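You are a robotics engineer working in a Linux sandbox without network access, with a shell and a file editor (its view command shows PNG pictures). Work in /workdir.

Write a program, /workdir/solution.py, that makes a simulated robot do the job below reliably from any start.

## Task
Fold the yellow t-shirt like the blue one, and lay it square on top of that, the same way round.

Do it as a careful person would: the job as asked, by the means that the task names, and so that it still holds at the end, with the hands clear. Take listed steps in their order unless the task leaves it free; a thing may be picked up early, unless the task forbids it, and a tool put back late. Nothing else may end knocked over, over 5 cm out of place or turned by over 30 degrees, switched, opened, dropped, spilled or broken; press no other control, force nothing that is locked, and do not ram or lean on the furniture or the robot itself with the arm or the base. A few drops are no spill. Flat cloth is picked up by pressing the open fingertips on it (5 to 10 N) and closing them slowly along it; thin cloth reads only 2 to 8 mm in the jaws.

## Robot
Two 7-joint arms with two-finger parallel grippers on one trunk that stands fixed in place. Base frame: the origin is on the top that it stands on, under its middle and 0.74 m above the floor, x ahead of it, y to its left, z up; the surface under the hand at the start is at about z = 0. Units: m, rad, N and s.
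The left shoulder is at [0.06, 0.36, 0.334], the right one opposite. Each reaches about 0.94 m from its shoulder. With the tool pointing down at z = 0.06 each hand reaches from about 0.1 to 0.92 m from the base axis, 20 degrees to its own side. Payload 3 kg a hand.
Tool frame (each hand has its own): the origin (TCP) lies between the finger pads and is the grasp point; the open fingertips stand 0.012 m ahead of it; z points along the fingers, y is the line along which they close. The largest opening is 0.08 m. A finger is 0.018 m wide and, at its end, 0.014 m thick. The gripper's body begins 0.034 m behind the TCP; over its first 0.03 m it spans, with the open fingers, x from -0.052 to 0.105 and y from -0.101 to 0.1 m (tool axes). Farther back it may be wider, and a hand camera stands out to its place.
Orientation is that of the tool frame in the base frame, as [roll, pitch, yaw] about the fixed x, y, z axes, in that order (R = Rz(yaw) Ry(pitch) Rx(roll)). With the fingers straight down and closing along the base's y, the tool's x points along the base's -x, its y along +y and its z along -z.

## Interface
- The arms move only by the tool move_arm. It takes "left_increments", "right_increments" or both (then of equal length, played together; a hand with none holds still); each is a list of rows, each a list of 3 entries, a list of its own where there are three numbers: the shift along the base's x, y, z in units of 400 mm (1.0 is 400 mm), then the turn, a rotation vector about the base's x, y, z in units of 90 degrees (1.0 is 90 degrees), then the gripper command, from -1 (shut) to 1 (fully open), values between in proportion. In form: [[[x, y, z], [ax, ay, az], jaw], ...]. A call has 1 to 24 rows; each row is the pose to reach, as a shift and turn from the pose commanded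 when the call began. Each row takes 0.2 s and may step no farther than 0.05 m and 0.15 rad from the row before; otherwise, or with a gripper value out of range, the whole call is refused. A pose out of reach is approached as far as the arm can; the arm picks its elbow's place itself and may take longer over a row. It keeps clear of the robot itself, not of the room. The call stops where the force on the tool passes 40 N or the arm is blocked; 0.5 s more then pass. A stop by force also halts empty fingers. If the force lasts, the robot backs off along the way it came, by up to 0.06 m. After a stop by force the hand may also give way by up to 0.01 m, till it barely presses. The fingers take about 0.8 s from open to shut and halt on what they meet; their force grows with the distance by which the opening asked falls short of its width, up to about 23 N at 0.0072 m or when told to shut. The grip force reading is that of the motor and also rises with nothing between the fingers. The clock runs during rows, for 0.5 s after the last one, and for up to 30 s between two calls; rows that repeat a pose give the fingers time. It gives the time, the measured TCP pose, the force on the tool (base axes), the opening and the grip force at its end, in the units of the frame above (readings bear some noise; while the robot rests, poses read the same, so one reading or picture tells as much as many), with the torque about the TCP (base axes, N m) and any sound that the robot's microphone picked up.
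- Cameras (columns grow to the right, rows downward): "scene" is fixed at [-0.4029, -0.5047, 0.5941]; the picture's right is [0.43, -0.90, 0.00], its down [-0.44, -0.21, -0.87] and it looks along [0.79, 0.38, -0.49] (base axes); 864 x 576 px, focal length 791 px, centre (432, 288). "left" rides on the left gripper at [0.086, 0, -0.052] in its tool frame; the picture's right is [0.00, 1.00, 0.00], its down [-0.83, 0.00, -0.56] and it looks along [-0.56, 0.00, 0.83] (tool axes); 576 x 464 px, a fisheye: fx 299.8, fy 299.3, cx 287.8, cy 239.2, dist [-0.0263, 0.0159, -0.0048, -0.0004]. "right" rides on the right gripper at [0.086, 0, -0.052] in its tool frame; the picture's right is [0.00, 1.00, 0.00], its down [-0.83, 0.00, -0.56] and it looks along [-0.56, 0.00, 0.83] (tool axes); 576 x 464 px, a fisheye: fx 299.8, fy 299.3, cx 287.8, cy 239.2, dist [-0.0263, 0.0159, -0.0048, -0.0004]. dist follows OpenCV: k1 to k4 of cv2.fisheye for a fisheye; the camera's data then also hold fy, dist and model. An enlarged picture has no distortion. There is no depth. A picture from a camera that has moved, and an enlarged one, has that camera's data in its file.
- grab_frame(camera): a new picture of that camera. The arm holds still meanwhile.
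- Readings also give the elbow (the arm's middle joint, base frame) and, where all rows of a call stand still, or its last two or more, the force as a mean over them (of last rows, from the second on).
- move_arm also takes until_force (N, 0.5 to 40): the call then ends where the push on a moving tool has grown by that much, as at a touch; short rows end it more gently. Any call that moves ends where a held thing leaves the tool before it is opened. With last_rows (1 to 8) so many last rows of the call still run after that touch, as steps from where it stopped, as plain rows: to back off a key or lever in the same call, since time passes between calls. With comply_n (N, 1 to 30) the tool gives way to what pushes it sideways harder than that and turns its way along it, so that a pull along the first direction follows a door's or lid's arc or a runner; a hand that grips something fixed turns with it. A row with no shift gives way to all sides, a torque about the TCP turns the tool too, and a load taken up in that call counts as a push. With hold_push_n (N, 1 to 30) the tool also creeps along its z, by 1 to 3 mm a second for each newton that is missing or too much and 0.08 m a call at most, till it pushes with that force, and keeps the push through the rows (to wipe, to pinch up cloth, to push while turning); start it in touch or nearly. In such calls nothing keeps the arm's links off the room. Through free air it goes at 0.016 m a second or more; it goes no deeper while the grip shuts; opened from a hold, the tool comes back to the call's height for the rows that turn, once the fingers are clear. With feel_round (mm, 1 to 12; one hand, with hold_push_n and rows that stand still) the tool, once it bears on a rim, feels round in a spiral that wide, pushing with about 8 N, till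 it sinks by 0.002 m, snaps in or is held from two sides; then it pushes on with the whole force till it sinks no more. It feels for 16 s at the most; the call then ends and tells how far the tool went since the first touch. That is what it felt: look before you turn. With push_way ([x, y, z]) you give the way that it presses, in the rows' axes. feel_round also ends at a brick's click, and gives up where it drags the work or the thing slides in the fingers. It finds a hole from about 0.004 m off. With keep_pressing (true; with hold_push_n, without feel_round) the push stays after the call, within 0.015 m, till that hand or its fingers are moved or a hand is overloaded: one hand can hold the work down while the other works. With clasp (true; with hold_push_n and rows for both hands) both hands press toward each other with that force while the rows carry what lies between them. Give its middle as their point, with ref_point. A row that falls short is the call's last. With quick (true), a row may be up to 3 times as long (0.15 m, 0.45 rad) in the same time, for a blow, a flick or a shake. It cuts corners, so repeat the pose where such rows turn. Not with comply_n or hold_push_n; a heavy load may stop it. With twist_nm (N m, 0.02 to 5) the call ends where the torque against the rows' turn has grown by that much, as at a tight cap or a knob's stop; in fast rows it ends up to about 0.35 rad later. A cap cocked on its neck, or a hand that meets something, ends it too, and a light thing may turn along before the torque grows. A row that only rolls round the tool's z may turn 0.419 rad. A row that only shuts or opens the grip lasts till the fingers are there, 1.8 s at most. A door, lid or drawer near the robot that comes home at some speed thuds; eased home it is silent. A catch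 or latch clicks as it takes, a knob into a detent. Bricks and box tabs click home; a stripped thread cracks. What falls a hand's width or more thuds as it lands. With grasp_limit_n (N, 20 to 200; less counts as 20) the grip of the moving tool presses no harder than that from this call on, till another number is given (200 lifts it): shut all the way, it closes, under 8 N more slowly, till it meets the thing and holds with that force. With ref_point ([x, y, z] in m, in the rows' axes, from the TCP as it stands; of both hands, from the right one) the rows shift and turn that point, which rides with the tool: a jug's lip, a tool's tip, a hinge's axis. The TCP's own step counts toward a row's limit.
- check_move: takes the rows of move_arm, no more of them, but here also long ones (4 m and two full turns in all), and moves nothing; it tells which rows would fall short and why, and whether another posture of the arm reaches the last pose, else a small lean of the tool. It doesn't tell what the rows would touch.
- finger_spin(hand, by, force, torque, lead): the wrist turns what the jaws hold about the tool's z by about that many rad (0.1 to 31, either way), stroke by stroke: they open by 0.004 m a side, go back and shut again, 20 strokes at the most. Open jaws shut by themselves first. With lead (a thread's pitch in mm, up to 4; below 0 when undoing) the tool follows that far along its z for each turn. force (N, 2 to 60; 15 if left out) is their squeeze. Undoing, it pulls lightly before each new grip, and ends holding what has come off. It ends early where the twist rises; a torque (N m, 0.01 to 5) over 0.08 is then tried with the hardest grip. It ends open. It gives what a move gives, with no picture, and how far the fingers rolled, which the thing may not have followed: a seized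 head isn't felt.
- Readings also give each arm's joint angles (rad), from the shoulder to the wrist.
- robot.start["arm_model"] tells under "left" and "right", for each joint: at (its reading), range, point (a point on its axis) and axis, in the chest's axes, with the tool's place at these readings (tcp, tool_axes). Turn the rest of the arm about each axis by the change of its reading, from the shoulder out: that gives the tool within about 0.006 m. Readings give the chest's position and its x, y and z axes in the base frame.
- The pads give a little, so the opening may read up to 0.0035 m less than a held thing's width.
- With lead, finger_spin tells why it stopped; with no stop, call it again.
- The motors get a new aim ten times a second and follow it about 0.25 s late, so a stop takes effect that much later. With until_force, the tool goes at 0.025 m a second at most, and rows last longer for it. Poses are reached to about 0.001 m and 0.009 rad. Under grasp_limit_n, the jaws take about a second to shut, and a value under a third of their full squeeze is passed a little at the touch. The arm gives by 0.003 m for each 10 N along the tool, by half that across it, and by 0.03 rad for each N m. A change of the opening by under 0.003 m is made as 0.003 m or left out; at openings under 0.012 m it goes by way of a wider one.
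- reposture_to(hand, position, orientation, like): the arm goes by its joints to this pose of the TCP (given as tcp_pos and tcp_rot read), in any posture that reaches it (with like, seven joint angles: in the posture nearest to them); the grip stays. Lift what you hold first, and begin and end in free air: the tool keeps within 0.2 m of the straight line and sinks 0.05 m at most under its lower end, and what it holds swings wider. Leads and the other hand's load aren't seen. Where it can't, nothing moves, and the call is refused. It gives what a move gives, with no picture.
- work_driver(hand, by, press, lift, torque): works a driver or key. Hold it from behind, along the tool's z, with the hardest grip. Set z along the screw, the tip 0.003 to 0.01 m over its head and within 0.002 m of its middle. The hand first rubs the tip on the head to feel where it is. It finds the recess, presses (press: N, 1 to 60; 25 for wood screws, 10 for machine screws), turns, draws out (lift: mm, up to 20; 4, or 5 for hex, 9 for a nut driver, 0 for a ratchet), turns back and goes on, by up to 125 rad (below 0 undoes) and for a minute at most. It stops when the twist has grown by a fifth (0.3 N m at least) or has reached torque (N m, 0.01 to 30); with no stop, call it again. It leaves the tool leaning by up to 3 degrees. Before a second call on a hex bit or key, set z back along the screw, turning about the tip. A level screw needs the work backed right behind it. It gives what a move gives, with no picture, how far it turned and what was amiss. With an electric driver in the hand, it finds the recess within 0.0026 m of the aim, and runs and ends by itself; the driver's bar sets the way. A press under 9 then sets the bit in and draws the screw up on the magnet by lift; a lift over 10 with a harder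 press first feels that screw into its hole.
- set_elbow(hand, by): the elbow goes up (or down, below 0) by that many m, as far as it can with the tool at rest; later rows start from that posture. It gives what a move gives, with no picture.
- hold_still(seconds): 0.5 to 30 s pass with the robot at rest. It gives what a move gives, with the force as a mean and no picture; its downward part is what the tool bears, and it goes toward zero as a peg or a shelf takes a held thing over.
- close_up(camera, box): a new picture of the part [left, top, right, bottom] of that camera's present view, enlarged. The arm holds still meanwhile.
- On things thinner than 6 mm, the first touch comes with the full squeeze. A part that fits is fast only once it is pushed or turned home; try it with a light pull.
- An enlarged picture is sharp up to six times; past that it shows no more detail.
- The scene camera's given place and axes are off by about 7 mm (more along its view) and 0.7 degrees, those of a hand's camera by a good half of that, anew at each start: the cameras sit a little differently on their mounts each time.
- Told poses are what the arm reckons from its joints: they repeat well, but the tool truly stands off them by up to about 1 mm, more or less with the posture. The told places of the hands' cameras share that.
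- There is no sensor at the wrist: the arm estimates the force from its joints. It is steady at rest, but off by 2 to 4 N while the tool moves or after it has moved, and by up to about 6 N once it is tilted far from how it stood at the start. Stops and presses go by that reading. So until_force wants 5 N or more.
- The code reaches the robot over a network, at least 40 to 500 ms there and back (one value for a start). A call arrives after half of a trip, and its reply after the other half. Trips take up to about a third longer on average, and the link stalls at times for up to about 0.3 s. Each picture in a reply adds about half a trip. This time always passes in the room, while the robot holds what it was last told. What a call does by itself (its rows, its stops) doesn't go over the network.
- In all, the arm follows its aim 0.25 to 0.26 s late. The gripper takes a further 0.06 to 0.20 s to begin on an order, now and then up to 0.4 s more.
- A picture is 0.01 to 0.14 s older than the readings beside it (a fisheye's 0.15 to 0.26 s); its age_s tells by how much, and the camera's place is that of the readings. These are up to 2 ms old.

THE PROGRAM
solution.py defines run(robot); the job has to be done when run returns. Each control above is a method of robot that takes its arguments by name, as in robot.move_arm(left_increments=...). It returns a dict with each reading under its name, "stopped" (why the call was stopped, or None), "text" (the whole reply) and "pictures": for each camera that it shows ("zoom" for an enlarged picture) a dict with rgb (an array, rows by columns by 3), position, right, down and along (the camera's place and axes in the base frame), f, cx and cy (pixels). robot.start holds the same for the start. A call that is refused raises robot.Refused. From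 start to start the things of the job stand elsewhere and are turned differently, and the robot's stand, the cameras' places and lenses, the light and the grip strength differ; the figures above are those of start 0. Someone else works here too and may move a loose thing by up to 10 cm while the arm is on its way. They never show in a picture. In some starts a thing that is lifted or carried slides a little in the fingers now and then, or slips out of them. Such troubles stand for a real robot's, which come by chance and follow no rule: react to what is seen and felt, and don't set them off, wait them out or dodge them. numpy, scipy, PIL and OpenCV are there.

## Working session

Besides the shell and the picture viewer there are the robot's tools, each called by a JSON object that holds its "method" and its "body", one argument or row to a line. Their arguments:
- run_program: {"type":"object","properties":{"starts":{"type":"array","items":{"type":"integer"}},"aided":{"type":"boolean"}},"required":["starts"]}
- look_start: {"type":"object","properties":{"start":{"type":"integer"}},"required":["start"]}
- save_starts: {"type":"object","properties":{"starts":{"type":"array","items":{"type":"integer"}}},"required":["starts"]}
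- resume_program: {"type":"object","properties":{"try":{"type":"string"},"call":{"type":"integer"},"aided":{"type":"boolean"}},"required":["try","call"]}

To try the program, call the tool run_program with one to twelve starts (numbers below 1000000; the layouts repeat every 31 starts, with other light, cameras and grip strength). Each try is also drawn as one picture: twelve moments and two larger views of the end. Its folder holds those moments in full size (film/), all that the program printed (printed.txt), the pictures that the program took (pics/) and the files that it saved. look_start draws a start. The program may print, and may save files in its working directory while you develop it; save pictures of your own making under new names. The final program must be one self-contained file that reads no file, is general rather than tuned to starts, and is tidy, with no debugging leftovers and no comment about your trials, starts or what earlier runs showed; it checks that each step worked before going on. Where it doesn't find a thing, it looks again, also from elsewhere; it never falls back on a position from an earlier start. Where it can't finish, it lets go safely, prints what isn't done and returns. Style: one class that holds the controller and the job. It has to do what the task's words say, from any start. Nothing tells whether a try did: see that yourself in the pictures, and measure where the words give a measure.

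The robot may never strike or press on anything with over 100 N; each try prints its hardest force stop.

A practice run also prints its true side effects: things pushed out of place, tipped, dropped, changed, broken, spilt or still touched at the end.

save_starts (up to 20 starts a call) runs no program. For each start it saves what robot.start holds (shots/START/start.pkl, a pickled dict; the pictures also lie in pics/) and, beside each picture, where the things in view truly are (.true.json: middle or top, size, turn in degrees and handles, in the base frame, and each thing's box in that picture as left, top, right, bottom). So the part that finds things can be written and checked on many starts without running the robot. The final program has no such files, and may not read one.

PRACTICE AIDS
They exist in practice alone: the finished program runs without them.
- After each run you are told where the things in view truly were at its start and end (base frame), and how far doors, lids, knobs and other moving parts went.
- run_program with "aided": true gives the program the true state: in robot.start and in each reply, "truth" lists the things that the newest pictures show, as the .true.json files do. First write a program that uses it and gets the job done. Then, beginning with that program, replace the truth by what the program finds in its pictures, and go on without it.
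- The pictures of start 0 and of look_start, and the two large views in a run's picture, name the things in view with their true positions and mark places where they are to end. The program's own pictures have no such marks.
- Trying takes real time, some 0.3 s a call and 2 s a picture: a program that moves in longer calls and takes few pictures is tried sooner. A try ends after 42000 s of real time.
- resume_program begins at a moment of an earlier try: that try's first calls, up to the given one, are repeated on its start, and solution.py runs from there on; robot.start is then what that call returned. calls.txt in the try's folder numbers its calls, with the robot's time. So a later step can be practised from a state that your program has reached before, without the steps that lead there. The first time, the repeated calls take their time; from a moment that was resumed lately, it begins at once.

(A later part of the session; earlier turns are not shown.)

{"method": "run_program", "body": {
  "starts": [192,199,200,193,196,194,195,197,198,201,202,203]
}}

```text
start 192: the program ran to its end; ended at 1900 s after 726 calls; force stops 0; side effects: none; picture: runs/058_start192/film.png
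truly, at the start (base frame, m): yellow t-shirt middle [0.17, 0.088, 0.022], its own corners (two of the hem, then the upper outer ends) [[0.12, 0.064, 0.003], [0.174, 0.094, 0.002], [0.203, 0.026, 0.001], [0.124, 0.202, 0.002]], the middle of its top edge [0.215, 0.124, 0.002], 22% lying open; wooden peg middle [0.516, 0.64, 0.012], turned -87.0 degrees; wooden peg middle [0.54, 0.64, 0.012], turned 88.0 degrees; peg tin middle [0.54, 0.64, 0.018], turned -90.0 degrees; wooden peg middle [0.563, 0.64, 0.012], turned -92.0 degrees
truly, at the end (base frame, m): yellow t-shirt middle [0.181, -0.157, 0.057], its own corners (two of the hem, then the upper outer ends) [[0.162, -0.034, 0.05], [0.264, -0.172, 0.043], [0.219, -0.103, 0.045], [0.223, -0.154, 0.047]], the middle of its top edge [0.27, -0.066, 0.043], 29% lying open
Step stack has failed: a pinch caught too little.
Step check has failed: the collar does not show in the middle.
Step fold_side has failed: the shirt does not come to lie flat.
Step stack has failed: a pinch caught too little.
Step stack has failed: a pinch caught too little.
Step stack has failed: a pinch caught too little.
Step check has failed: the shirt is not folded neatly.
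Done: the yellow shirt lies folded on the blue one.

start 199: the program ran to its end; ended at 1302 s after 481 calls; force stops 0; side effects: none; picture: runs/058_start199/film.png
truly, at the start (base frame, m): yellow t-shirt middle [0.222, 0.056, 0.022], its own corners (two of the hem, then the upper outer ends) [[0.185, 0.015, 0.003], [0.223, 0.063, 0.002], [0.277, 0.013, 0.001], [0.135, 0.143, 0.001]], the middle of its top edge [0.249, 0.107, 0.002], 22% lying open; wooden peg middle [0.516, 0.54, 0.012], turned -87.0 degrees; wooden peg middle [0.54, 0.54, 0.012], turned 88.0 degrees; peg tin middle [0.54, 0.54, 0.018], turned -90.0 degrees; wooden peg middle [0.563, 0.54, 0.012], turned -92.0 degrees; folded blue t-shirt middle [0.301, -0.221, 0.031], turned -98.0 degrees; folded white t-shirt middle [0.311, -0.224, 0.01], turned -101.0 degrees
truly, at the end (base frame, m): yellow t-shirt middle [0.291, -0.219, 0.057], its own corners (two of the hem, then the upper outer ends) [[0.397, -0.155, 0.046], [0.364, -0.246, 0.051], [0.359, -0.186, 0.064], [0.289, -0.268, 0.059]], the middle of its top edge [0.404, -0.244, 0.045], 26% lying open
Step fold_side has failed: a pinch caught too little.
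Step fold_side has failed: the shirt does not come to lie flat.
Step shake_out has failed: the shirt does not come to hang by its corners.
Step shake_out has failed: the shirt slipped from the fingers.
Step stack has failed: a pinch caught too little.
Done: the yellow shirt lies folded on the blue one.

start 200: the program ran to its end; ended at 3128 s after 1120 calls; force stops 0; side effects: none; picture: runs/058_start200/film.png
truly, at the start (base frame, m): yellow t-shirt middle [0.194, 0.1, 0.022], its own corners (two of the hem, then the upper outer ends) [[0.144, 0.076, 0.003], [0.198, 0.106, 0.002], [0.228, 0.039, 0.001], [0.148, 0.214, 0.002]], the middle of its top edge [0.239, 0.136, 0.002], 22% lying open; wooden peg middle [0.516, 0.64, 0.012], turned -87.0 degrees; wooden peg middle [0.54, 0.64, 0.012], turned 88.0 degrees; peg tin middle [0.54, 0.64, 0.018], turned -90.0 degrees; wooden peg middle [0.563, 0.64, 0.012], turned -92.0 degrees
truly, at the end (base frame, m): yellow t-shirt middle [0.259, -0.245, 0.057], its own corners (two of the hem, then the upper outer ends) [[0.337, -0.145, 0.048], [0.337, -0.258, 0.049], [0.3, -0.169, 0.068], [0.276, -0.297, 0.051]], the middle of its top edge [0.364, -0.212, 0.045], 25% lying open
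Step fold_side has failed: the shirt does not come to lie flat.
Step stack has failed: the shirt is not folded neatly.
Step open_out has failed: the shirt does not lie spread between its corners.
Step check has failed: the shirt is not of the blue one's size.
Step fold_in_half has failed: the shirt's sides are not folded in neatly.
Done: the yellow shirt lies folded on the blue one.

start 193: the program ran to its end; ended at 4183 s after 1411 calls; force stops 1, the hardest at 58 N; side effects: none; picture: runs/058_start193/film.png
truly, at the start (base frame, m): yellow t-shirt middle [0.241, -0.138, 0.022], its own corners (two of the hem, then the upper outer ends) [[0.287, -0.107, 0.003], [0.237, -0.145, 0.002], [0.198, -0.082, 0.001], [0.303, -0.245, 0.002]], the middle of its top edge [0.201, -0.18, 0.002], 22% lying open; folded blue t-shirt middle [0.33, 0.235, 0.031], turned 95.0 degrees; folded white t-shirt middle [0.318, 0.227, 0.01], turned 93.0 degrees
truly, at the end (base frame, m): yellow t-shirt middle [0.354, 0.265, 0.056], its own corners (two of the hem, then the upper outer ends) [[0.285, 0.213, 0.043], [0.234, 0.33, 0.042], [0.305, 0.311, 0.051], [0.3, 0.315, 0.061]], the middle of its top edge [0.248, 0.252, 0.045], 26% lying open
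Step stack has failed: the shirt is not folded neatly.
Step check has failed: the shirt does not lie square on the pile.
Step stack has failed: a pinch caught too little.
Step stack has failed: a pinch caught too little.
Step check has failed: the shirt does not lie smooth.
Step fold_side has failed: a pinch caught too little.
Step fold_side has failed: a pinch caught too little.
Step fold_side has failed: the shirt does not come to lie flat.
Step check has failed: the shirt is not folded neatly.
Step fold_side has failed: a pinch caught too little.
Step fold_side has failed: a pinch caught too little.
Step fold_side has failed: the shirt does not come to lie flat.
Step open_out has failed: the shirt slipped from the fingers.
Step check has failed: the collar does not show in the middle.
Step check has failed: the shirt does not lie smooth.
Step check has failed: the shirt is not of the blue one's size.
Not done: the yellow shirt does not lie neatly folded on the blue one.

start 196: the program ran to its end; ended at 532 s after 176 calls; force stops 1, the hardest at 40 N; side effects: none; picture: runs/058_start196/film.png
truly, at the start (base frame, m): yellow t-shirt middle [0.23, -0.141, 0.022], its own corners (two of the hem, then the upper outer ends) [[0.183, -0.17, 0.003], [0.233, -0.135, 0.002], [0.27, -0.198, 0.001], [0.172, -0.032, 0.002]], the middle of its top edge [0.271, -0.1, 0.002], 22% lying open; folded blue t-shirt middle [0.155, -0.588, 0.031], turned -90.0 degrees; folded white t-shirt middle [0.165, -0.585, 0.01], turned -92.0 degrees
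truly, at the end (base frame, m): yellow t-shirt middle [0.123, -0.595, 0.056], its own corners (two of the hem, then the upper outer ends) [[0.222, -0.53, 0.048], [0.21, -0.633, 0.043], [0.182, -0.542, 0.074], [0.131, -0.647, 0.05]], the middle of its top edge [0.232, -0.574, 0.048], 25% lying open
Done: the yellow shirt lies folded on the blue one.

start 194: the program ran to its end; ended at 726 s after 243 calls; force stops 0; side effects: none; picture: runs/058_start194/film.png
truly, at the start (base frame, m): yellow t-shirt middle [0.235, -0.119, 0.022], its own corners (two of the hem, then the upper outer ends) [[0.289, -0.106, 0.003], [0.23, -0.124, 0.002], [0.215, -0.052, 0.001], [0.256, -0.24, 0.001]], the middle of its top edge [0.184, -0.144, 0.002], 22% lying open
truly, at the end (base frame, m): yellow t-shirt middle [0.246, 0.115, 0.056], its own corners (two of the hem, then the upper outer ends) [[0.157, 0.038, 0.046], [0.137, 0.155, 0.052], [0.229, 0.149, 0.05], [0.182, 0.15, 0.069]], the middle of its top edge [0.137, 0.095, 0.042], 27% lying open
Step open_out has failed: stopped in row 13 (left hand): the held thing left the tool; the commanded pose is now the measured one.
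Step stack has failed: a pinch caught too little.
Done: the yellow shirt lies folded on the blue one.

start 195: the program ran to its end; ended at 867 s after 291 calls; force stops 0; side effects: none; picture: runs/058_start195/film.png
truly, at the start (base frame, m): yellow t-shirt middle [0.228, -0.099, 0.022], its own corners (two of the hem, then the upper outer ends) [[0.277, -0.073, 0.003], [0.224, -0.105, 0.002], [0.192, -0.038, 0.001], [0.277, -0.212, 0.002]], the middle of its top edge [0.184, -0.136, 0.002], 22% lying open; folded blue t-shirt middle [0.356, 0.288, 0.031], turned 97.0 degrees
truly, at the end (base frame, m): yellow t-shirt middle [0.361, 0.301, 0.057], its own corners (two of the hem, then the upper outer ends) [[0.29, 0.221, 0.043], [0.265, 0.354, 0.047], [0.341, 0.325, 0.051], [0.308, 0.349, 0.072]], the middle of its top edge [0.248, 0.288, 0.043], 26% lying open
Step check has failed: the shirt does not lie square on the pile.
Done: the yellow shirt lies folded on the blue one.

start 197: the program ran to its end; ended at 4133 s after 1488 calls; force stops 3, the hardest at 40 N; side effects: none; picture: runs/058_start197/film.png
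truly, at the start (base frame, m): yellow t-shirt middle [0.149, -0.141, 0.022], its own corners (two of the hem, then the upper outer ends) [[0.098, -0.163, 0.003], [0.154, -0.136, 0.002], [0.18, -0.204, 0.001], [0.109, -0.025, 0.002]], the middle of its top edge [0.196, -0.108, 0.002], 22% lying open; folded blue t-shirt middle [0.305, -0.464, 0.031], turned -122.0 degrees; folded white t-shirt middle [0.313, -0.461, 0.01], turned -124.0 degrees; wooden peg middle [0.516, 0.34, 0.012], turned -87.0 degrees; peg tin middle [0.54, 0.34, 0.018], turned -90.0 degrees; wooden peg middle [0.54, 0.34, 0.012], turned 88.0 degrees; wooden peg middle [0.563, 0.34, 0.012], turned -92.0 degrees
truly, at the end (base frame, m): yellow t-shirt middle [0.262, -0.466, 0.058], its own corners (two of the hem, then the upper outer ends) [[0.356, -0.454, 0.043], [0.286, -0.559, 0.058], [0.303, -0.489, 0.06], [0.276, -0.512, 0.068]], the middle of its top edge [0.364, -0.525, 0.043], 26% lying open
Step stack has failed: a hand met the table too hard.
Step check has failed: the collar does not show in the middle.
Step fold_side has failed: the shirt does not come to lie flat.
Step open_out has failed: the shirt slipped from the fingers.
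Step fold_side has failed: the shirt does not come to lie flat.
Step shake_out has failed: the shirt does not come to hang by its corners.
Step shake_out has failed: the shirt slipped from the fingers.
Step stack has failed: a pinch caught too little.
Step stack has failed: a pinch caught too little.
Step check has failed: the shirt does not lie square on the pile.
Step fold_side has failed: a pinch caught too little.
Step fold_side has failed: the shirt does not come to lie flat.
Step shake_out has failed: the shirt slipped from the fingers.
Step shake_out has failed: the shirt slipped from the fingers.
Step check has failed: the shirt does not lie square on the pile.
Not done: the yellow shirt does not lie neatly folded on the blue one.

start 198: the program ran to its end; ended at 424 s after 154 calls; force stops 1, the hardest at 40 N; side effects: none; picture: runs/058_start198/film.png
truly, at the start (base frame, m): yellow t-shirt middle [0.18, -0.157, 0.022], its own corners (two of the hem, then the upper outer ends) [[0.124, -0.16, 0.003], [0.186, -0.153, 0.002], [0.188, -0.227, 0.001], [0.181, -0.034, 0.002]], the middle of its top edge [0.235, -0.141, 0.002], 22% lying open; folded blue t-shirt middle [0.317, -0.504, 0.031], turned -59.0 degrees; folded white t-shirt middle [0.323, -0.499, 0.01], turned -62.0 degrees
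truly, at the end (base frame, m): yellow t-shirt middle [0.297, -0.497, 0.056], its own corners (two of the hem, then the upper outer ends) [[0.331, -0.397, 0.047], [0.383, -0.461, 0.058], [0.322, -0.426, 0.064], [0.34, -0.509, 0.058]], the middle of its top edge [0.38, -0.421, 0.043], 26% lying open
Step stack has failed: a hand met the table too hard.
Done: the yellow shirt lies folded on the blue one.

start 201: the program ran to its end; ended at 1849 s after 614 calls; force stops 0; side effects: none; picture: runs/058_start201/film.png
truly, at the start (base frame, m): yellow t-shirt middle [0.256, -0.048, 0.022], its own corners (two of the hem, then the upper outer ends) [[0.302, -0.018, 0.003], [0.253, -0.054, 0.002], [0.214, 0.008, 0.001], [0.316, -0.155, 0.002]], the middle of its top edge [0.216, -0.09, 0.002], 22% lying open; folded blue t-shirt middle [0.295, 0.213, 0.031], turned 70.0 degrees
truly, at the end (base frame, m): yellow t-shirt middle [0.311, 0.226, 0.056], its own corners (two of the hem, then the upper outer ends) [[0.2, 0.218, 0.051], [0.232, 0.325, 0.051], [0.282, 0.278, 0.057], [0.297, 0.3, 0.066]], the middle of its top edge [0.21, 0.267, 0.051], 24% lying open
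Step check has failed: the shirt is not of the blue one's size.
Step fold_side has failed: the shirt does not come to lie flat.
Step stack has failed: the shirt is not folded neatly.
Done: the yellow shirt lies folded on the blue one.

start 202: the program ran to its end; ended at 1018 s after 351 calls; force stops 0; side effects: none; picture: runs/058_start202/film.png
truly, at the start (base frame, m): yellow t-shirt middle [0.239, -0.121, 0.022], its own corners (two of the hem, then the upper outer ends) [[0.293, -0.107, 0.003], [0.234, -0.126, 0.002], [0.218, -0.054, 0.001], [0.261, -0.242, 0.002]], the middle of its top edge [0.188, -0.147, 0.002], 22% lying open
truly, at the end (base frame, m): yellow t-shirt middle [0.322, 0.332, 0.055], its own corners (two of the hem, then the upper outer ends) [[0.222, 0.257, 0.056], [0.214, 0.364, 0.044], [0.276, 0.278, 0.061], [0.291, 0.271, 0.053]], the middle of its top edge [0.217, 0.318, 0.047], 26% lying open
Step stack has failed: the shirt is not folded neatly.
Step shake_out has failed: something stands under a hand.
Step shake_out has failed: something stands under a hand.
Step fold_in_half has failed: a pinch caught too little.
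Step stack has failed: the shirt is not folded neatly.
Done: the yellow shirt lies folded on the blue one.

start 203: the program ran to its end; ended at 402 s after 121 calls; force stops 0; side effects: none; picture: runs/058_start203/film.png
truly, at the start (base frame, m): yellow t-shirt middle [0.283, -0.086, 0.022], its own corners (two of the hem, then the upper outer ends) [[0.33, -0.056, 0.003], [0.28, -0.092, 0.002], [0.242, -0.029, 0.001], [0.342, -0.194, 0.002]], the middle of its top edge [0.242, -0.127, 0.002], 22% lying open; folded blue t-shirt middle [0.31, 0.314, 0.031], turned 100.0 degrees
truly, at the end (base frame, m): yellow t-shirt middle [0.313, 0.317, 0.055], its own corners (two of the hem, then the upper outer ends) [[0.222, 0.268, 0.054], [0.21, 0.345, 0.05], [0.262, 0.365, 0.054], [0.246, 0.345, 0.059]], the middle of its top edge [0.201, 0.305, 0.043], 27% lying open
Done: the yellow shirt lies folded on the blue one.
```

```bash
cd /workdir; ls runs/058_start193 runs/058_start193/film; head -30 runs/058_start203/calls.txt | cut -c1-200; ls runs/058_start203/pics | wc -l; ls runs/058_start203/pics | head -30 | tr '\n' ' '; cat runs/058_start203/pics/$(ls runs/058_start203/pics | grep zoom.json | head -1); cat dev/oncheck.py
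```

```text
runs/058_start193:
calls.txt
film
film.png
pics
printed.txt
solution.py

runs/058_start193/film:
00_0s.png
01_92s.png
02_173s.png
03_371s.png
04_724s.png
05_1032s.png
06_1415s.png
07_1748s.png
08_2389s.png
09_3267s.png
10_3624s.png
11_4183s.png
1 2.9 s move_arm
2 3.1 s grab_frame
3 3.5 s grab_frame
4 6.3 s move_arm
5 6.5 s close_up
6 11.3 s move_arm
7 15.4 s move_arm
8 18.9 s move_arm
9 20.1 s move_arm
10 23.8 s move_arm
11 29.3 s move_arm
12 29.5 s grab_frame
13 34.0 s move_arm
14 34.2 s grab_frame
15 36.4 s move_arm
16 40.0 s move_arm
17 41.2 s move_arm
18 48.9 s move_arm
19 50.5 s move_arm
20 53.9 s move_arm
21 54.1 s grab_frame
22 58.6 s move_arm
23 58.8 s grab_frame
24 60.6 s move_arm
25 64.2 s move_arm
26 65.4 s move_arm
27 66.6 s move_arm
28 69.7 s move_arm
29 73.6 s move_arm
30 79.5 s move_arm
48
000_left.json 000_left.png 000_right.json 000_right.png 000_scene.json 000_scene.png 002_left.json 002_left.png 003_right.json 003_right.png 006_zoom.json 006_zoom.png 016_right.json 016_right.png 018_right.json 018_right.png 027_left.json 027_left.png 030_left.json 030_left.png 049_left.json 049_left.png 050_right.json 050_right.png 051_zoom.json 051_zoom.png 068_zoom.json 068_zoom.png 083_zoom.json 083_zoom.png {"position": [0.2981, -0.0903, 0.5976], "right": [0.0003, 1.0, 0.0067], "down": [0.9708, -0.0019, 0.2398], "along": [0.2398, 0.0065, -0.9708], "f": 317.2, "cx": 287.4, "cy": 368.4, "age_s": 0.226}"""evaluate the check's measures on all zoom pictures in which the yellow shirt lies on the pile"""
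import sys,re; sys.path[:0]=['/workdir/dev','/workdir']
import numpy as np, cv2, glob, vis, os
from solution import *
np.set_printoptions(precision=3,suppress=True,linewidth=200)
class X(ShirtFolder):
    def __init__(s): pass
    def trace(s,*w,**k):
        k.pop('lines',0); print('   ',w[0],*(f'{a}={np.round(b,3)}' for a,b in k.items()))
    def look(s,height=.004): return s.p,s.yellow(s.top_view(s.p,height))
    def inspect(s,level):
        try: return super().inspect(level)
        except Mess: print('    not neat'); p,m=s.look(level+.01); return p,m,s.fit_box(m,s.collar)
ims=[]
for r in sys.argv[1:]:
    d=f"/workdir/runs/{r.replace('_','_start')}"; L=open(d+'/log.txt').read()
    v=np.array(re.findall(r'folding.* pile=\[([^]]*)\]',L)[-1].split(),float); x=X(); x.pile=Box(v[:2],*v[2:])
    for f in sorted(glob.glob(d+'/pics/*zoom.png'))[-6:]:
        x.p=vis.load(f); m=x.look(.045)[1]
        if not m.any() or np.linalg.norm(MAP[m].mean(0)-v[:2])>.05: continue
        if getattr(x,'last',None) is not None and (m^x.last).sum()<60: continue
        x.last=m; x.collar=v[2]; print(r,os.path.basename(f))
        try: x.check(); print('    OK')
        except Mess as e: print('   ',e)
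        R=.16; N=320; g=np.stack(np.meshgrid(np.linspace(R,-R,N),np.linspace(R,-R,N),indexing='ij'),2)@axes_of(v[2]).T+v[:2]
        im=np.ascontiguousarray(x.sample(x.p,np.dstack([g,np.full(g.shape[:2],0.045)]))[...,::-1]); cv2.putText(im,f'{r} {os.path.basename(f)[:3]}',(4,16),0,.55,(255,0,255),1)
        h=(np.array([v[4],v[3]])/2/R*N/2).astype(int); cv2.rectangle(im,tuple(N//2-h),tuple(N//2+h),(255,255,0),1); ims.append(im)
ims+=[ims[0]*0]*(-len(ims)%5)
cv2.imwrite('tmp/a.png',np.vstack([np.hstack(ims[i:i+5]) for i in range(0,len(ims),5)]))
```

```bash
cd /workdir; ls runs | grep 058; ls runs/058_start192 runs/058_start192/film; wc -l solution.py; nproc; free -g
```

```text
058_start192
058_start193
058_start194
058_start195
058_start196
058_start197
058_start198
058_start199
058_start200
058_start201
058_start202
058_start203
runs/058_start192:
calls.txt
film
film.png
pics
printed.txt
solution.py

runs/058_start192/film:
00_0s.png
01_58s.png
02_111s.png
03_168s.png
04_271s.png
05_427s.png
06_669s.png
07_877s.png
08_1103s.png
09_1291s.png
10_1590s.png
11_1900s.png
1358 solution.py
2
               total        used        free      shared  buff/cache   available
Mem:               3           0           3           0           0           3
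Swap:              0           0           0
```

```bash
cd /workdir; cat src/40_job.py
```

```text
    # ---------------------------------------------------------------- looking

    def survey(self):
        """Find the pile and the shirt, from other places too if need be, and map the table."""
        for over in (None, (0.4, 0.1), (0.3, 0.55), (0.3, -0.55)):
            self.park(over)
            pictures = {h: self.photo(h) for h in HANDS}
            shirt = self.yellow(np.where(MAP[..., 1:] > 0, *(self.top_view(pictures[h], 0.01) for h in HANDS)))
            piles = [(abs(pile.middle[1] - self.pose[h][1]), pile) for h in HANDS
                     if (pile := self.find_pile(pictures[h]))]
            if piles:
                self.pile = min(piles, key=lambda found: found[0])[1]
            if shirt.any() and (piles or self.pile and self.beyond(self.pile, MAP[shirt]).min() < 0):
                self.shirt_at = MAP[shirt].mean(0)
                self.map_table(pictures)
                self.trace("survey", table=self.table, walls=self.walls, pile=np.hstack(self.pile), shirt=self.shirt_at)
                return
        raise Trouble("the yellow shirt or the blue one is not to be seen")

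    def close_look(self, place):
        """A sharp picture from above a place."""
        hand = self.park(place)
        self.trace("look", hand=hand)
        return self.robot.close_up(camera=hand, box=[108, 20, 468, 380])["pictures"]["zoom"]

    def look(self, height=0.004):
        """A sharp picture of the shirt, and its patch on the map."""
        for _ in range(3):
            picture, expected = self.close_look(self.shirt_at), self.shirt_at
            view = self.top_view(picture, height)
            mask = self.yellow(view)
            self.trace("view", view=view)
            if not mask.any():
                self.survey()
                continue
            self.shirt_at = MAP[mask].mean(0)
            if np.linalg.norm(self.shirt_at - expected) < 0.1:
                return picture, mask
        raise Trouble("the shirt is not to be seen whole")

    def within(self, mask, point, inset):
        """The point of a patch nearest to one given that lies inset from its rim and clear of the table's edge."""
        points = MAP[(ndimage.distance_transform_edt(mask) * CELL >= inset) & (MAP[..., 0] < self.table[0] - 0.025)]
        if not len(points):
            raise Trouble("no part of the shirt lies where it can be pinched")
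        return points[np.argmin(np.linalg.norm(points - point, axis=1))]

    def corner_near(self, mask, point, way):
        """The shirt's corner that points that way near a point."""
        near = mask & (np.linalg.norm(MAP - point, axis=2) < 0.045) & (MAP[..., 0] < self.table[0])
        return self.tip_of(near, way)[0] if near.any() else point

    # ------------------------------------------------------------ spreading out

    def hang_length(self, hand):
        """How far the shirt hangs below a hand, as the other hand sees it; a short bundle stays above that view."""
        picture, top = self.photo(OTHER[hand]), self.pose[hand][:3]
        across = np.r_[left_of(unit(top[:2] - picture["position"][:2])), 0]
        drop, aside = np.meshgrid(np.arange(0, top[2] + 0.03, CELL), np.arange(-0.2, 0.2, CELL), indexing="ij")
        mask = self.yellow(self.sample(picture, top + aside[..., None] * across - drop[..., None] * [0, 0, 1]))
        if not self.holds(hand):
            raise Trouble("the shirt does not hang from the hand")
        return min(drop[mask].max(initial=0.26), 0.52)

    def take_lowest(self, hand):
        """Let the shirt hang from a hand, sweep its lowest end onto the table and pinch that with the other hand."""
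        other, side = OTHER[hand], SIDE[hand]
        spot = self.free_spot(side * 0.06)
        held, idle = self.pose[hand], self.pose[other]
        watch = self.at(other, spot + [0.02, -side * 0.3], 0.34, side * np.pi / 2, tilt=-0.3, opening=0.08)
        aside = self.at(other, (max(idle[0], 0.36), -side * max(-side * idle[1], -side * watch[1])), max(idle[2], 0.32))
        yaw = np.clip(held[3] * -side, 0.0, 2.0) * -side
        self.go({hand: [self.at(hand, 0.7 * held[:2] + 0.3 * spot, max(0.3, held[2])), self.at(hand, spot, 0.55, yaw)],
                 other: [aside, watch]}, [LOOSE, HOLDING])
        length = self.hang_length(hand)
        self.trace("state", length=length)
        trailing = ((0.0, -0.07, length + 0.03), (0.02, 0.22, length - 0.075), (0.03, 0.31, length - 0.21))
        following = ((-0.34, 0.33, -0.1), (-0.1, 0.27, 0.2), (-0.02, 0.24, 0.25))
        self.go({hand: [self.at(hand, spot + [x, side * y], max(z, 0.1)) for x, y, z in trailing],
                 other: [self.at(other, spot + [0.02, side * y], z, tilt=tilt) for y, z, tilt in following]},
                [LOOSE, LOOSE, HOLDING], 0.035)
        view = self.top_view(self.photo(other), 0.004)
        mask = self.yellow(view) & (np.linalg.norm(MAP - spot, axis=2) < 0.23)
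        if not mask.any():
            raise Trouble("the shirt's end did not reach the table")
        tip, out = self.tip_of(mask, [0, -side])
        self.trace("tip", view=view, points=[tip])
        self.take(({other: Grip(tip - 0.018 * out, left_of(out), 0.04, anchored=False)}, {}))
        return length

    def hand_over_hand(self, hand, from_corner):
        """Work on to a cuff and the opposite hem corner, and lay the shirt down from those."""
        for turn in range(6):
            if self.take_lowest(hand) > 0.42 and (turn or from_corner):
                middle = 1.5 * self.free_spot()[1]
                self.go({h: [self.at(h, self.pose[h], 0.15 + self.pose[h][2] / 2),
                             self.at(h, (0.42, middle + SIDE[h] * 0.2), 0.37)] for h in HANDS}, [LOOSE, HOLDING])
                span = self.stretch(0.53)
                if span > 0.46 - 0.012 * turn:
                    cloth = [(0, left, 0) for left in np.linspace(-span, span, 5) / 2]
                    cloth += [(outward, side * left, -0.03) for outward, left in ((0.23, 0.1), (0.17, 0.18))
                              for side in (1, -1)]
                    spot = self.find_spot(span, 0.29, cloth, (0.26, 0))
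                    self.lay(spot, span - 0.01, 0.26)
                    self.shirt_at = spot.middle + 0.1 * along(spot.heading)
                    return
            self.release([hand], 0.07)
            hand = OTHER[hand]
        raise Trouble("the shirt does not come to hang by its corners")

    def pick_up(self, mask, choices):
        """Pinch an end of the shirt by the first choice of hand and heading, or by a handier one; gives the hand."""
        free = mask & (self.beyond(self.pile, MAP) > 0.04)

        def grip_at(angle):
            if free.sum() < 400:
                return Grip(self.within(mask, self.pile.middle, 0.02), along(angle), 0.05, PILE_TOP + 0.01, False)
            tip, out = self.tip_of(free, along(angle))
            return Grip(self.within(mask, tip - 0.018 * out, 0.005), left_of(out), 0.05, 0.002, False)

        def cost(option):
            hand, grip = option
            return (self.reach(hand, grip.place, 0.42) + max(0, 0.06 - self.room_at(grip.place)[0])
                    + max(0, grip.place[0] - self.table[0] + 0.04)
                    + (option is not options[0]) * (0.025 + 0.01 * self.chance.random()))

        options = [(hand, grip_at(angle)) for hand, angle in choices]
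        hand, = self.take(*(({hand: grip}, {}) for hand, grip in sorted(options, key=cost)[:6]))
        return hand

    def shake_out(self):
        """Pick the shirt up by any end and get it by two opposite corners."""
        self.survey()
        _, mask = self.look(0.012)
        stacked = self.beyond(self.pile, self.shirt_at) < 0
        first = "right" if stacked and self.neck_side() < 0 else "left"
        hand = self.pick_up(mask, [(first, -0.7), *product(HANDS, np.arange(0, 6.2, 0.5))])
        self.hand_over_hand(hand, from_corner=False)

    def side_spot(self, neck):
        """The spot for the shirt laid down from one side, with its neck to the left (1) or right (-1)."""
        cloth = [(outward, neck * left, -0.03) for outward in (0, 0.08, 0.16, 0.235)
                 for left in (-0.197, -0.09, 0.02, 0.12, 0.22)]
        return self.find_spot(0.37, 0.33, cloth + [(0.325, neck * 0.118, 0.025)], (0.06, -neck * 0.19))

    def neck_side(self):
        """Whether the flat shirt's neck had better lie to the left (1) or to the right (-1), or either will do (0)."""
        gain = self.side_spot(-1).cost - self.side_spot(1).cost
        return int(np.sign(gain)) * (abs(gain) > 0.02)

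    def turn_over(self, shoulder, hem):
        """Lift the shirt by a shoulder and the hem on that side, and trail it down with that side nearest."""
        neck = np.sign(shoulder.place[1] - hem.place[1])
        grips = dict(zip(HANDS, (shoulder, hem)[::int(neck)]))
        spot = self.side_spot(neck)
        apart = grips["left"].place - grips["right"].place
        turn = wrap(spot.heading + np.pi / 2 - heading(apart))
        way = self.laying(spot, min(np.linalg.norm(apart), 0.34), 0.34, turn)
        for h in HANDS:
            way[h].insert(0, (*(0.6 * grips[h].place + 0.4 * np.array(way[h][0][:2])), 0.2, 0.4 * turn))
        self.follow({h: poses[:2] for h, poses in self.take((grips, way)).items()})
        self.lay(spot, self.stretch(0.395), 0.34)
        self.shirt_at = spot.middle + 0.13 * along(spot.heading)

    def seam_grip(self, lie, mask, point, least=BOTH_LAYERS):
        """A pinch along the shirt's top edge, at a depth and side."""
        place = self.within(mask, lie.collar + point @ lie.frame, 0.012)
        return Grip(place, lie.frame[1], 0.04, anchored=False, least=least)

    def open_out(self):
        """From the slanting lie, lift the far shoulder and its hem corner; from any other, try a corner not yet held.

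        A shirt whose hem corner is bunched, or would end out of one hand's reach, is taken up by that shoulder."""
        for _ in range(6):
            self.survey()
            _, mask = self.look()
            lie = self.fit_slanting(mask)
            hem_depth, hem_side, _, end_side = lie.shape[:4]
            neck = -int(np.sign(lie.frame[0, 1]))
            wanted = self.neck_side() or neck
            neck_hand, hem_hand = HANDS[::wanted]
            overhang = (lie.corners[-2] - lie.collar) @ lie.frame[1] - SHOULDER_GRIP[1]
            self.trace("slanting", shape=lie.shape, error=lie.error, neck=neck, wanted=wanted, over=overhang, lines=[lie.corners])
            if lie.error > (0.01 if end_side > -0.16 else 0.016) or end_side > -0.125 or overhang > 0.13:
                hand, way = (neck_hand, neck) if end_side > -0.16 else (hem_hand, -0.7 * wanted)
                self.hand_over_hand(self.pick_up(mask, [(hand, 0.8 * way), (hand, way)]), lie.error < 0.018)
            elif neck != wanted or lie.error > 0.01 or np.hypot(hem_depth, hem_side) < 0.42:
                self.take(({neck_hand: self.seam_grip(lie, mask, SHOULDER_GRIP, ONE_LAYER)}, {}))
                self.hand_over_hand(neck_hand, from_corner=False)
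            else:
                tip, out = self.tip_of(mask, unit(lie.corners[0] - lie.corners[-1]))
                hem = Grip(tip - 0.018 * out, left_of(out), 0.045, anchored=False)
                self.turn_over(self.seam_grip(lie, mask, SHOULDER_GRIP), hem)
                self.face_up = 0.0
                return
        raise Mess("the shirt does not lie spread between its corners")

    def lay_flat(self):
        """Turn the shirt over till it lies flat on its face with the near side folded in; gives how it lies.

        Each turn changes the face, so what the neckline shows is added up over all looks."""
        far_lengths = [LENGTH]
        for _ in range(7):
            picture, mask = self.look()
            lie = self.fit_flat(mask)
            front = self.neckline(picture, lie.collar, lie.frame, 0.004, (0.8, 1.3), 8)[0]
            near_top, near_hem, far_pit, far_hem, near_length, far_length, _, _ = lie.shape
            self.trace("lie", shape=lie.shape, error=lie.error, front=front, lines=[lie.corners])
            self.face_up += front - 0.42
            far_lengths.append(far_length)
            if lie.error > 0.016 or near_top + far_pit < 0.17 or max(far_lengths[-2:]) < 0.398:
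                break
            clean = lie.error < 0.006 and min(near_length, far_length) > 0.408
            if clean and self.face_up < 0 and 0.07 < near_top < 0.094 and 0.205 < near_hem + far_hem < 0.25:
                return lie, mask
            shoulder, out = self.seam_grip(lie, mask, CREASE_GRIP), unit(lie.corners[1] - lie.corners[0])
            corner = self.corner_near(mask, lie.corners[1], out + lie.frame[0])
            hem = self.within(mask, corner - 0.07 * out - (0.017 + 0.022 * self.failures) * lie.frame[0], 0.011)
            self.trace("grips", points=[shoulder.place, hem])
            self.turn_over(shoulder, Grip(hem, out, 0.04, anchored=False, least=BOTH_LAYERS))
            self.face_up, self.failures = -self.face_up, 0
        raise Mess("the shirt does not come to lie flat")

    # ------------------------------------------------------------------ folding

    def fold_side(self):
        """With the shirt flat on its face, fold the far hem corner and sleeve in to the blue shirt's width."""
        lie, mask = self.lay_flat()
        down = unit(lie.corners[0] - lie.corners[-1])
        out = left_of(down) * np.sign(lie.frame[1] @ left_of(down))
        top = lie.collar + [0.03, WIDTH / 2] @ lie.frame
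        crease = unit(lie.corners[0] + WIDTH * out - top)
        out = unit(out - (out @ crease) * crease)
        corner = self.corner_near(mask, lie.corners[1], out + down)
        pair = [Grip(self.within(mask, lie.corners[4], 0.016), out, 0.032),
                Grip(self.within(mask, corner - 0.009 * out - 0.012 * down, 0.006), out, 0.032)]
        grips, way = dict(zip(HANDS, sorted(pair, key=lambda grip: -grip.place[1]))), {}
        for h, grip in grips.items():
            held = grip.place - grip.gap / 2 * out
            radius = (held - top) @ out
            height, tug = (0.03, 0.005 * out - 0.004 * down) if grip is pair[0] else (0.022, 0.006 * out)
            way[h] = self.and_off([(*(held - radius * (1 - c) * out - tug * (c < 0)), height + s * max(radius, 0.02), 0)
                                   for c, s in ((0.55, 0.55), (0.0, 0.9), (-0.65, 0.55), (-1.0, 0.0))])
        self.trace("fold", points=[g.place for g in pair], lines=[[top, top + 0.4 * crease]])
        self.put(self.take((grips, way)))
        self.collar = heading(-down)

    def tuck_in(self):
        """Fold in what still sticks out at the strip's sides; gives the strip and its patch."""
        for _ in range(4):
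            _, mask = self.look(0.006)
            strip = self.fit_box(mask, self.collar)
            rim, across = self.outline(mask), along(strip.heading + np.pi / 2)
            aside = (rim - strip.middle) @ across
            tip, over = rim[np.argmax(np.abs(aside))], np.abs(aside).max() - strip.width / 2
< truncated lines 257-283 >
...p, mask = self.tuck_in()
        out = -along(strip.heading)
        pair, inner = self.end_grips(mask, out, 0.025 + 0.007 * self.failures, 0.0023)
        rest = self.end_of(MAP[mask], -out)
        landing = rest.mean(0) + max(0.011, 0.433 - strip.length) * out - [0.006, 0]
        radius, aside = (inner - landing @ out) / 2, (landing - (pair[0].place + pair[1].place) / 2) @ left_of(out)
        pulls = np.maximum(abs(landing[1]) - np.array([0.175, 0.21, 0.245, 0.275]), 0.0) / abs(out[1])
        crease = landing + (radius + 0.01) * out + np.outer([-0.09, 0, 0.09], left_of(out))
        rooms = {pull: min(self.room_at(crease + pull * out).min(), 0.025) for pull in pulls}
        pulls = [pull for pull, room in rooms.items() if room > max(rooms.values()) - 0.01]
        options = []
        for order, pull in product((1, -1), pulls):
            stations = [(0.3 * pull - 0.015, 0.075, 0), (pull + min(pull, 0.028) - 0.045, 0.13, 0)]
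            stations += [(pull - (1 - c) * radius, 0.03 + s * radius, (1 - c) / 2)
                         for c, s in ((-0.1, 0.86), (-0.55, 0.58), (-0.9, 0.2), (-1.0, 0.0))]
            grips = dict(zip(HANDS[::order], pair))
            ways = {h: [(*(grip.place + (ahead - grip.gap / 2) * out + share * aside * left_of(out)), height, 0)
                        for ahead, height, share in stations] for h, grip in grips.items()}
            options.append((grips, {h: self.and_off(way) for h, way in ways.items()}))
        self.trace("half", landing=landing, radius=radius, points=[*(g.place for g in pair), *rest])
        route = self.take(*options[:5], easy=3.0)
        rest += np.mean([route[h][-2, :2] for h in HANDS], 0) - landing
        shift = np.zeros(2)
        for first in (0, 1, 1):
            for poses in route.values():
                poses[1, :2] -= (shift @ out) * out
            self.follow({h: poses[first:3] for h, poses in route.items()}, 0.03)
            if not all(self.holds(h) for h in HANDS):
                raise Mess("the shirt slipped from the fingers")
            shift = self.end_shift(rest, -out)
            if shift @ out > -0.018:
                break
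        route = {h: poses[3:] + np.outer([0.6, 1, 1, 1], np.r_[shift, np.zeros(5)]) for h, poses in route.items()}
        self.put(self.clear([(route, [HOLDING] * 4)]))
        self.shirt_at, self.collar = rest.mean(0) + shift + 0.1 * out, heading(-out)

    def end_shift(self, expected, way):
        """How far the strip's end on the table lies from where it is expected, as the hands' cameras see it."""
        shifts = []
        for h in HANDS:
            view = self.top_view(self.photo(h), 0.01)
            window = Box(expected.mean(0), heading(way), 0.26, 0.3)
            points = MAP[self.yellow(view) & (self.beyond(window, MAP) < 0)]
            if len(points) > 1500:
                ends = self.end_of(points, way)
                self.trace("hem", view=view, shift=np.mean(ends - expected, 0), spans=np.linalg.norm([ends[0] - ends[1], expected[0] - expected[1]], axis=1), points=[*expected, *ends])
                if abs(np.diff(ends - expected, axis=0)[0] @ left_of(way)) < 0.02:
                    shifts.append(np.mean(ends - expected, 0))
        if not shifts:
            return np.zeros(2)
        return np.clip(np.mean(shifts, 0), -0.06, 0.06)

    # ----------------------------------------------------------------- stacking

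    def inspect(self, level, slack=0.0):
        """The folded shirt's picture, patch and rectangle, having seen that it is neat and of the right size."""
        picture, mask = self.look(level + 0.01)
        box = self.fit_box(mask, self.collar)
        self.collar = box.heading
        over, fill = self.beyond(box, self.outline(mask)).max(), mask.sum() * CELL ** 2 / (box.length * box.width)
        self.trace("packet", box=np.hstack(box), over=over, fill=fill, lines=[self.rim_of(box), self.rim_of(self.pile)])
        sized = 0.19 < box.length < 0.245 + slack and 0.155 < box.width < 0.197 + slack
        if not sized or over > 0.015 + slack or fill < 0.96:
            raise Mess("the shirt is not folded neatly")
        return picture, mask, box

    def draw_pile_near(self):
        """Slide a pile whose fold faces the robot out, under pressing fingertips, till both hands reach that fold."""
        for attempt in range(4):
            self.pile = self.find_pile(self.close_look(self.pile.middle)) or self.pile
            (x, y), side = self.pile.middle, np.sign(self.pile.middle[1] - self.shirt_at[1])
            goal = (max(x, min(0.385, self.table[0] - 0.2)),
                    side * min(max(side * y, side * self.shirt_at[1] + 0.32), 0.43))
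            shift = goal - self.pile.middle
            if np.cos(self.pile.heading) < 0 or np.linalg.norm(shift) < 0.035:
                return
            if self.pile_home is None:
                self.pile_home = self.pile.middle
            way = np.array([(*goal, PILE_TOP + up, 0) for up in (0.013, 0.06)])
            options = [self.either_hand(Grip(self.pile.middle, out, 0.07, PILE_TOP - 0.003), way)
                       for out in (unit(shift), left_of(unit(shift)))]
            route = self.approach([option for pair in zip(*options) for option in pair])
            self.press(route, 10.0 + attempt)
            hand, = route
            self.feel({hand: np.r_[goal, self.pose[hand][2:]]}, 20, 20)
            self.trace("state", "drawn", shift=shift)
            self.follow({hand: route[hand][4:]})
            self.survey()
        raise Trouble("the pile does not slide into reach")

    def carrying(self, grips, start, hang, bite):
        """The hands' ways that lift the folded shirt by its fold, turn it while it hangs and trail it onto the pile."""
        out, ahead = grips["left"].out, along(self.pile.heading)
        turn = wrap(self.pile.heading - heading(out))
        end = self.pile.middle + ((bite - hang) / 2 - 0.01) * ahead
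        stations = [(*(end + outward * hang * ahead), PILE_TOP + 0.034 + up * hang, turn, roll)
                    for outward, up, roll in ((1.2, 1.15, 0), (1.17, 0.96, 0), (0.79, 0.82, 0), (0.38, 0.5, -0.16),
                                              (0.11, 0.14, -0.4), (0, 0, -0.4))]
        x, y, z = stations[0][:3]
        middle = np.array([(*start, 0.1, 0, 0), (*start, z, 0, 0),
                           (max(0.36, (start[0] + x) / 2), (start[1] + y) / 2, z + 0.01, 0.6 * turn, 0), *stations,
                           (*(end - 0.05 * ahead), PILE_TOP + 0.064, turn, -0.4)])
        across = np.column_stack([along(heading(out) + np.pi / 2 + middle[:, 3]).T, np.zeros((len(middle), 3))])
        return {h: middle + (grip.place - start) @ left_of(out) * across for h, grip in grips.items()}

    def stack(self):
        """Lift the folded shirt by its fold, with both hands, and lay it on the pile with its collar up."""
        self.survey()
        if self.beyond(self.pile, self.shirt_at) < 0:
            return
        self.draw_pile_near()
        _, mask, box = self.inspect(0.0)
        out, bite = -along(box.heading), 0.03 + 0.005 * self.failures
        pair, inner = self.end_grips(mask, out, bite, WITH_FLAP - 0.0005 * self.failures)
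        start = box.middle + (inner - box.middle @ out) * out
        hang = inner - np.percentile(MAP[mask] @ out, 0.1)
        grips = dict(zip(HANDS, pair[::int(np.sign(np.cos(self.pile.heading)))]))
        self.trace("carry", hang=hang, gaps=np.array([g.gap for g in pair]), points=[g.place for g in pair])
        route = self.take((grips, self.carrying(grips, start, hang, bite)), patience=8)
        self.trace("folding", pile=np.hstack(self.pile), end=np.array([route[h][8, 3:6] for h in HANDS]).ravel())
        ahead = along(self.pile.heading)
        for poses in route.values():
            poses[7:, :2] += 0.02 * (0.39 - tool_axes(poses[8, 3:6])[:2, 2] @ ahead) * ahead
        self.follow({h: poses[:4] for h, poses in route.items()}, 0.028)
        self.read(self.robot.hold_still(seconds=1.5))
        self.trace("film")
        if not all(self.holds(h) for h in HANDS):
            raise Mess("the folded shirt slipped from the fingers")
        self.shirt_at, self.collar = self.pile.middle, self.pile.heading
        self.put({h: poses[4:] for h, poses in route.items()}, 0.02)

    def check(self, slack=0.0):
        """See that the shirt lies smooth and square on the blue one, with its collar showing in the middle."""
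        picture, mask, box = self.inspect(PILE_TOP - 0.005, slack)
        view, frame = self.top_view(picture, PILE_TOP), -axes_of(box.heading).T
        tips = box.middle + np.percentile((MAP[mask] - box.middle) @ frame[0], 0.1) * frame[0]
        front, offset = self.neckline(picture, tips - 0.016 * frame[0], frame, PILE_TOP + 0.014, (-1.25, 1.25), 20)
        shading = np.hypot(*np.gradient(cv2.GaussianBlur(self.tints(view)[2], (0, 0), 2)))
        rough = shading[ndimage.binary_erosion(mask, iterations=8) & ((MAP - tips) @ frame[0] > 0.075)].mean()
        blue = ndimage.binary_opening(self.blue(view), iterations=1) & (self.beyond(self.pile, MAP) < 0.05)
        size, outer = self.bounds(mask, box.heading), self.bounds(mask, self.pile.heading)
        bare = self.beyond(outer, MAP[blue]).max(initial=0)
        miss = np.max(np.abs((outer.middle - self.pile.middle) @ axes_of(outer.heading))
                      + np.abs(np.subtract(outer[2:], self.pile[2:])) / 2)
        turn = wrap(box.heading - self.pile.heading)
        self.trace("square", shift=(self.pile.middle - outer.middle) @ axes_of(outer.heading), lines=[self.rim_of(outer), self.rim_of(self.pile)])
        self.trace("check", front=front, offset=offset, bare=bare, rough=rough * 10, miss=miss, turn=turn, size=np.array(size[2:]))
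        if not slack and (front < 0.31 or abs(offset[1]) > 0.016):
            raise Mess("the collar does not show in the middle")
        if abs(size.length - 0.232) > 0.019 + slack or abs(size.width - 0.192) > 0.018 + slack:
            raise Mess("the shirt is not of the blue one's size")
        if rough > 0.015 + slack:
            raise Mess("the shirt does not lie smooth")
        if bare > 0.017 + slack or miss > 0.023 + 2 * slack or abs(turn) > 0.17:
            raise Mess("the shirt does not lie square on the pile")

    def push_pile(self, shift):
        """Push the whole pile along one of its axes, with the open fingertips against the foot of its lowest shirt."""
        way, distance = unit(shift), np.linalg.norm(shift)
        start = self.pile.middle - (np.abs(way @ axes_of(self.pile.heading)) @ self.pile[2:] / 2 + 0.021) * way
        stations = ((-0.035, 0.1), (-0.03, 0.0185), (distance, 0.0185), (distance - 0.03, 0.024),
                    (distance - 0.04, 0.12))
        self.room = np.maximum(self.beyond(self.pile, MAP - shift), 0)
        routes = [({h: [self.at(h, start + ahead * way, z, heading(-way), 0.3, 0.08) for ahead, z in stations]},
                   [LOOSE, HOLDING, PUSHING, PUSHING, AIMING, HOLDING])
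                  for h in sorted(HANDS, key=lambda h: -SIDE[h] * start[1])]
        (hand, poses), = self.clear(routes, True, 3.0, 2).items()
        self.trace("push", hand=hand, shift=shift, poses=np.round(poses[:, :6], 2).tolist())
        self.follow({hand: poses[:2]})
        if self.feel({hand: poses[2]}, 10, 8):
            raise Trouble("something stands under a hand")
        self.feel({hand: poses[3]}, 20, 20)
        self.trace("state", "pushed")
        self.follow({hand: poses[4:] + np.r_[self.pose[hand][:2] - poses[3, :2], np.zeros(5)]}, 0.02)

    def pile_outline(self, expected):
        """The rectangle round the pile and what lies on it, looked for at a place."""
        view = self.top_view(self.close_look(expected), PILE_TOP + 0.005)
        self.trace("view", view=view)
        near = np.linalg.norm(MAP - expected, axis=2) < 0.3
        mask = self.largest(ndimage.binary_closing(self.yellow(view) | self.blue(view), iterations=2) & near)
        if not mask.any():
            raise Trouble("the pile is not to be seen")
        return self.fit_box(mask, self.pile.heading)

    def return_pile(self):
        """Push a pile that has been slid out back to its place."""
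        seen = self.pile_outline(self.pile.middle)
        offset, skew = np.clip(self.pile.middle - seen.middle, -0.015, 0.015), self.pile.heading - seen.heading
        for _ in range(5):
            self.pile = self.pile._replace(middle=seen.middle + offset, heading=seen.heading + skew)
            self.trace("moved", pile=np.hstack(self.pile), home=self.pile_home, lines=[self.rim_of(seen), self.rim_of(self.pile)])
            rest = self.pile_home - self.pile.middle
            if np.linalg.norm(rest) < 0.028 + 0.005 * self.failures:
                return
            legs = [axis * (axis @ rest) for axis in axes_of(self.pile.heading).T if abs(axis @ rest) > 0.018]
            shift = max(legs, key=lambda leg: leg[0])
            self.push_pile(shift)
            seen = self.pile_outline(seen.middle + shift)
        raise Trouble("the pile does not go back to its place")

    def finish(self):
        """Leave the pile in its place, with the shirt still neat on it."""
        if self.pile_home is not None:
            self.return_pile()
            self.shirt_at, self.collar = self.pile[:2]
            self.check(slack=0.004)

    # ------------------------------------------------------------------ the job

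    def work(self):
        """Go through the steps; one that fails is tried again, and a shirt out of shape is begun anew."""
        steps = (self.shake_out, self.open_out, self.fold_side, self.fold_in_half, self.stack, self.check, self.finish)
        done = 0
        while done < len(steps):
            try:
                steps[done]()
                done, self.failures = done + 1, 0
            except (Trouble, self.robot.Refused) as trouble:
                print(f"Step {steps[done].__name__} has failed: {trouble}.")
                self.trace("state", "TROUBLE", steps[done].__name__, trouble)
                self.let_go()
                self.read(self.robot.hold_still(seconds=0.5))
                self.failures += 1
                if isinstance(trouble, Mess) or self.failures > 3:
                    if self.state["time"] > PATIENCE:
                        return self.give_up()
                    done = self.failures = 0
        print("Done: the yellow shirt lies folded on the blue one.")

    def give_up(self):
        """Put the pile back, raise the open hands clear of everything, and say what is left undone."""
        print("Not done: the yellow shirt does not lie neatly folded on the blue one.")
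        try:
            if self.pile_home is not None:
                self.return_pile()
            self.park()
        except (Trouble, self.robot.Refused) as trouble:
            print(f"Nor is all put back: {trouble}.")
```

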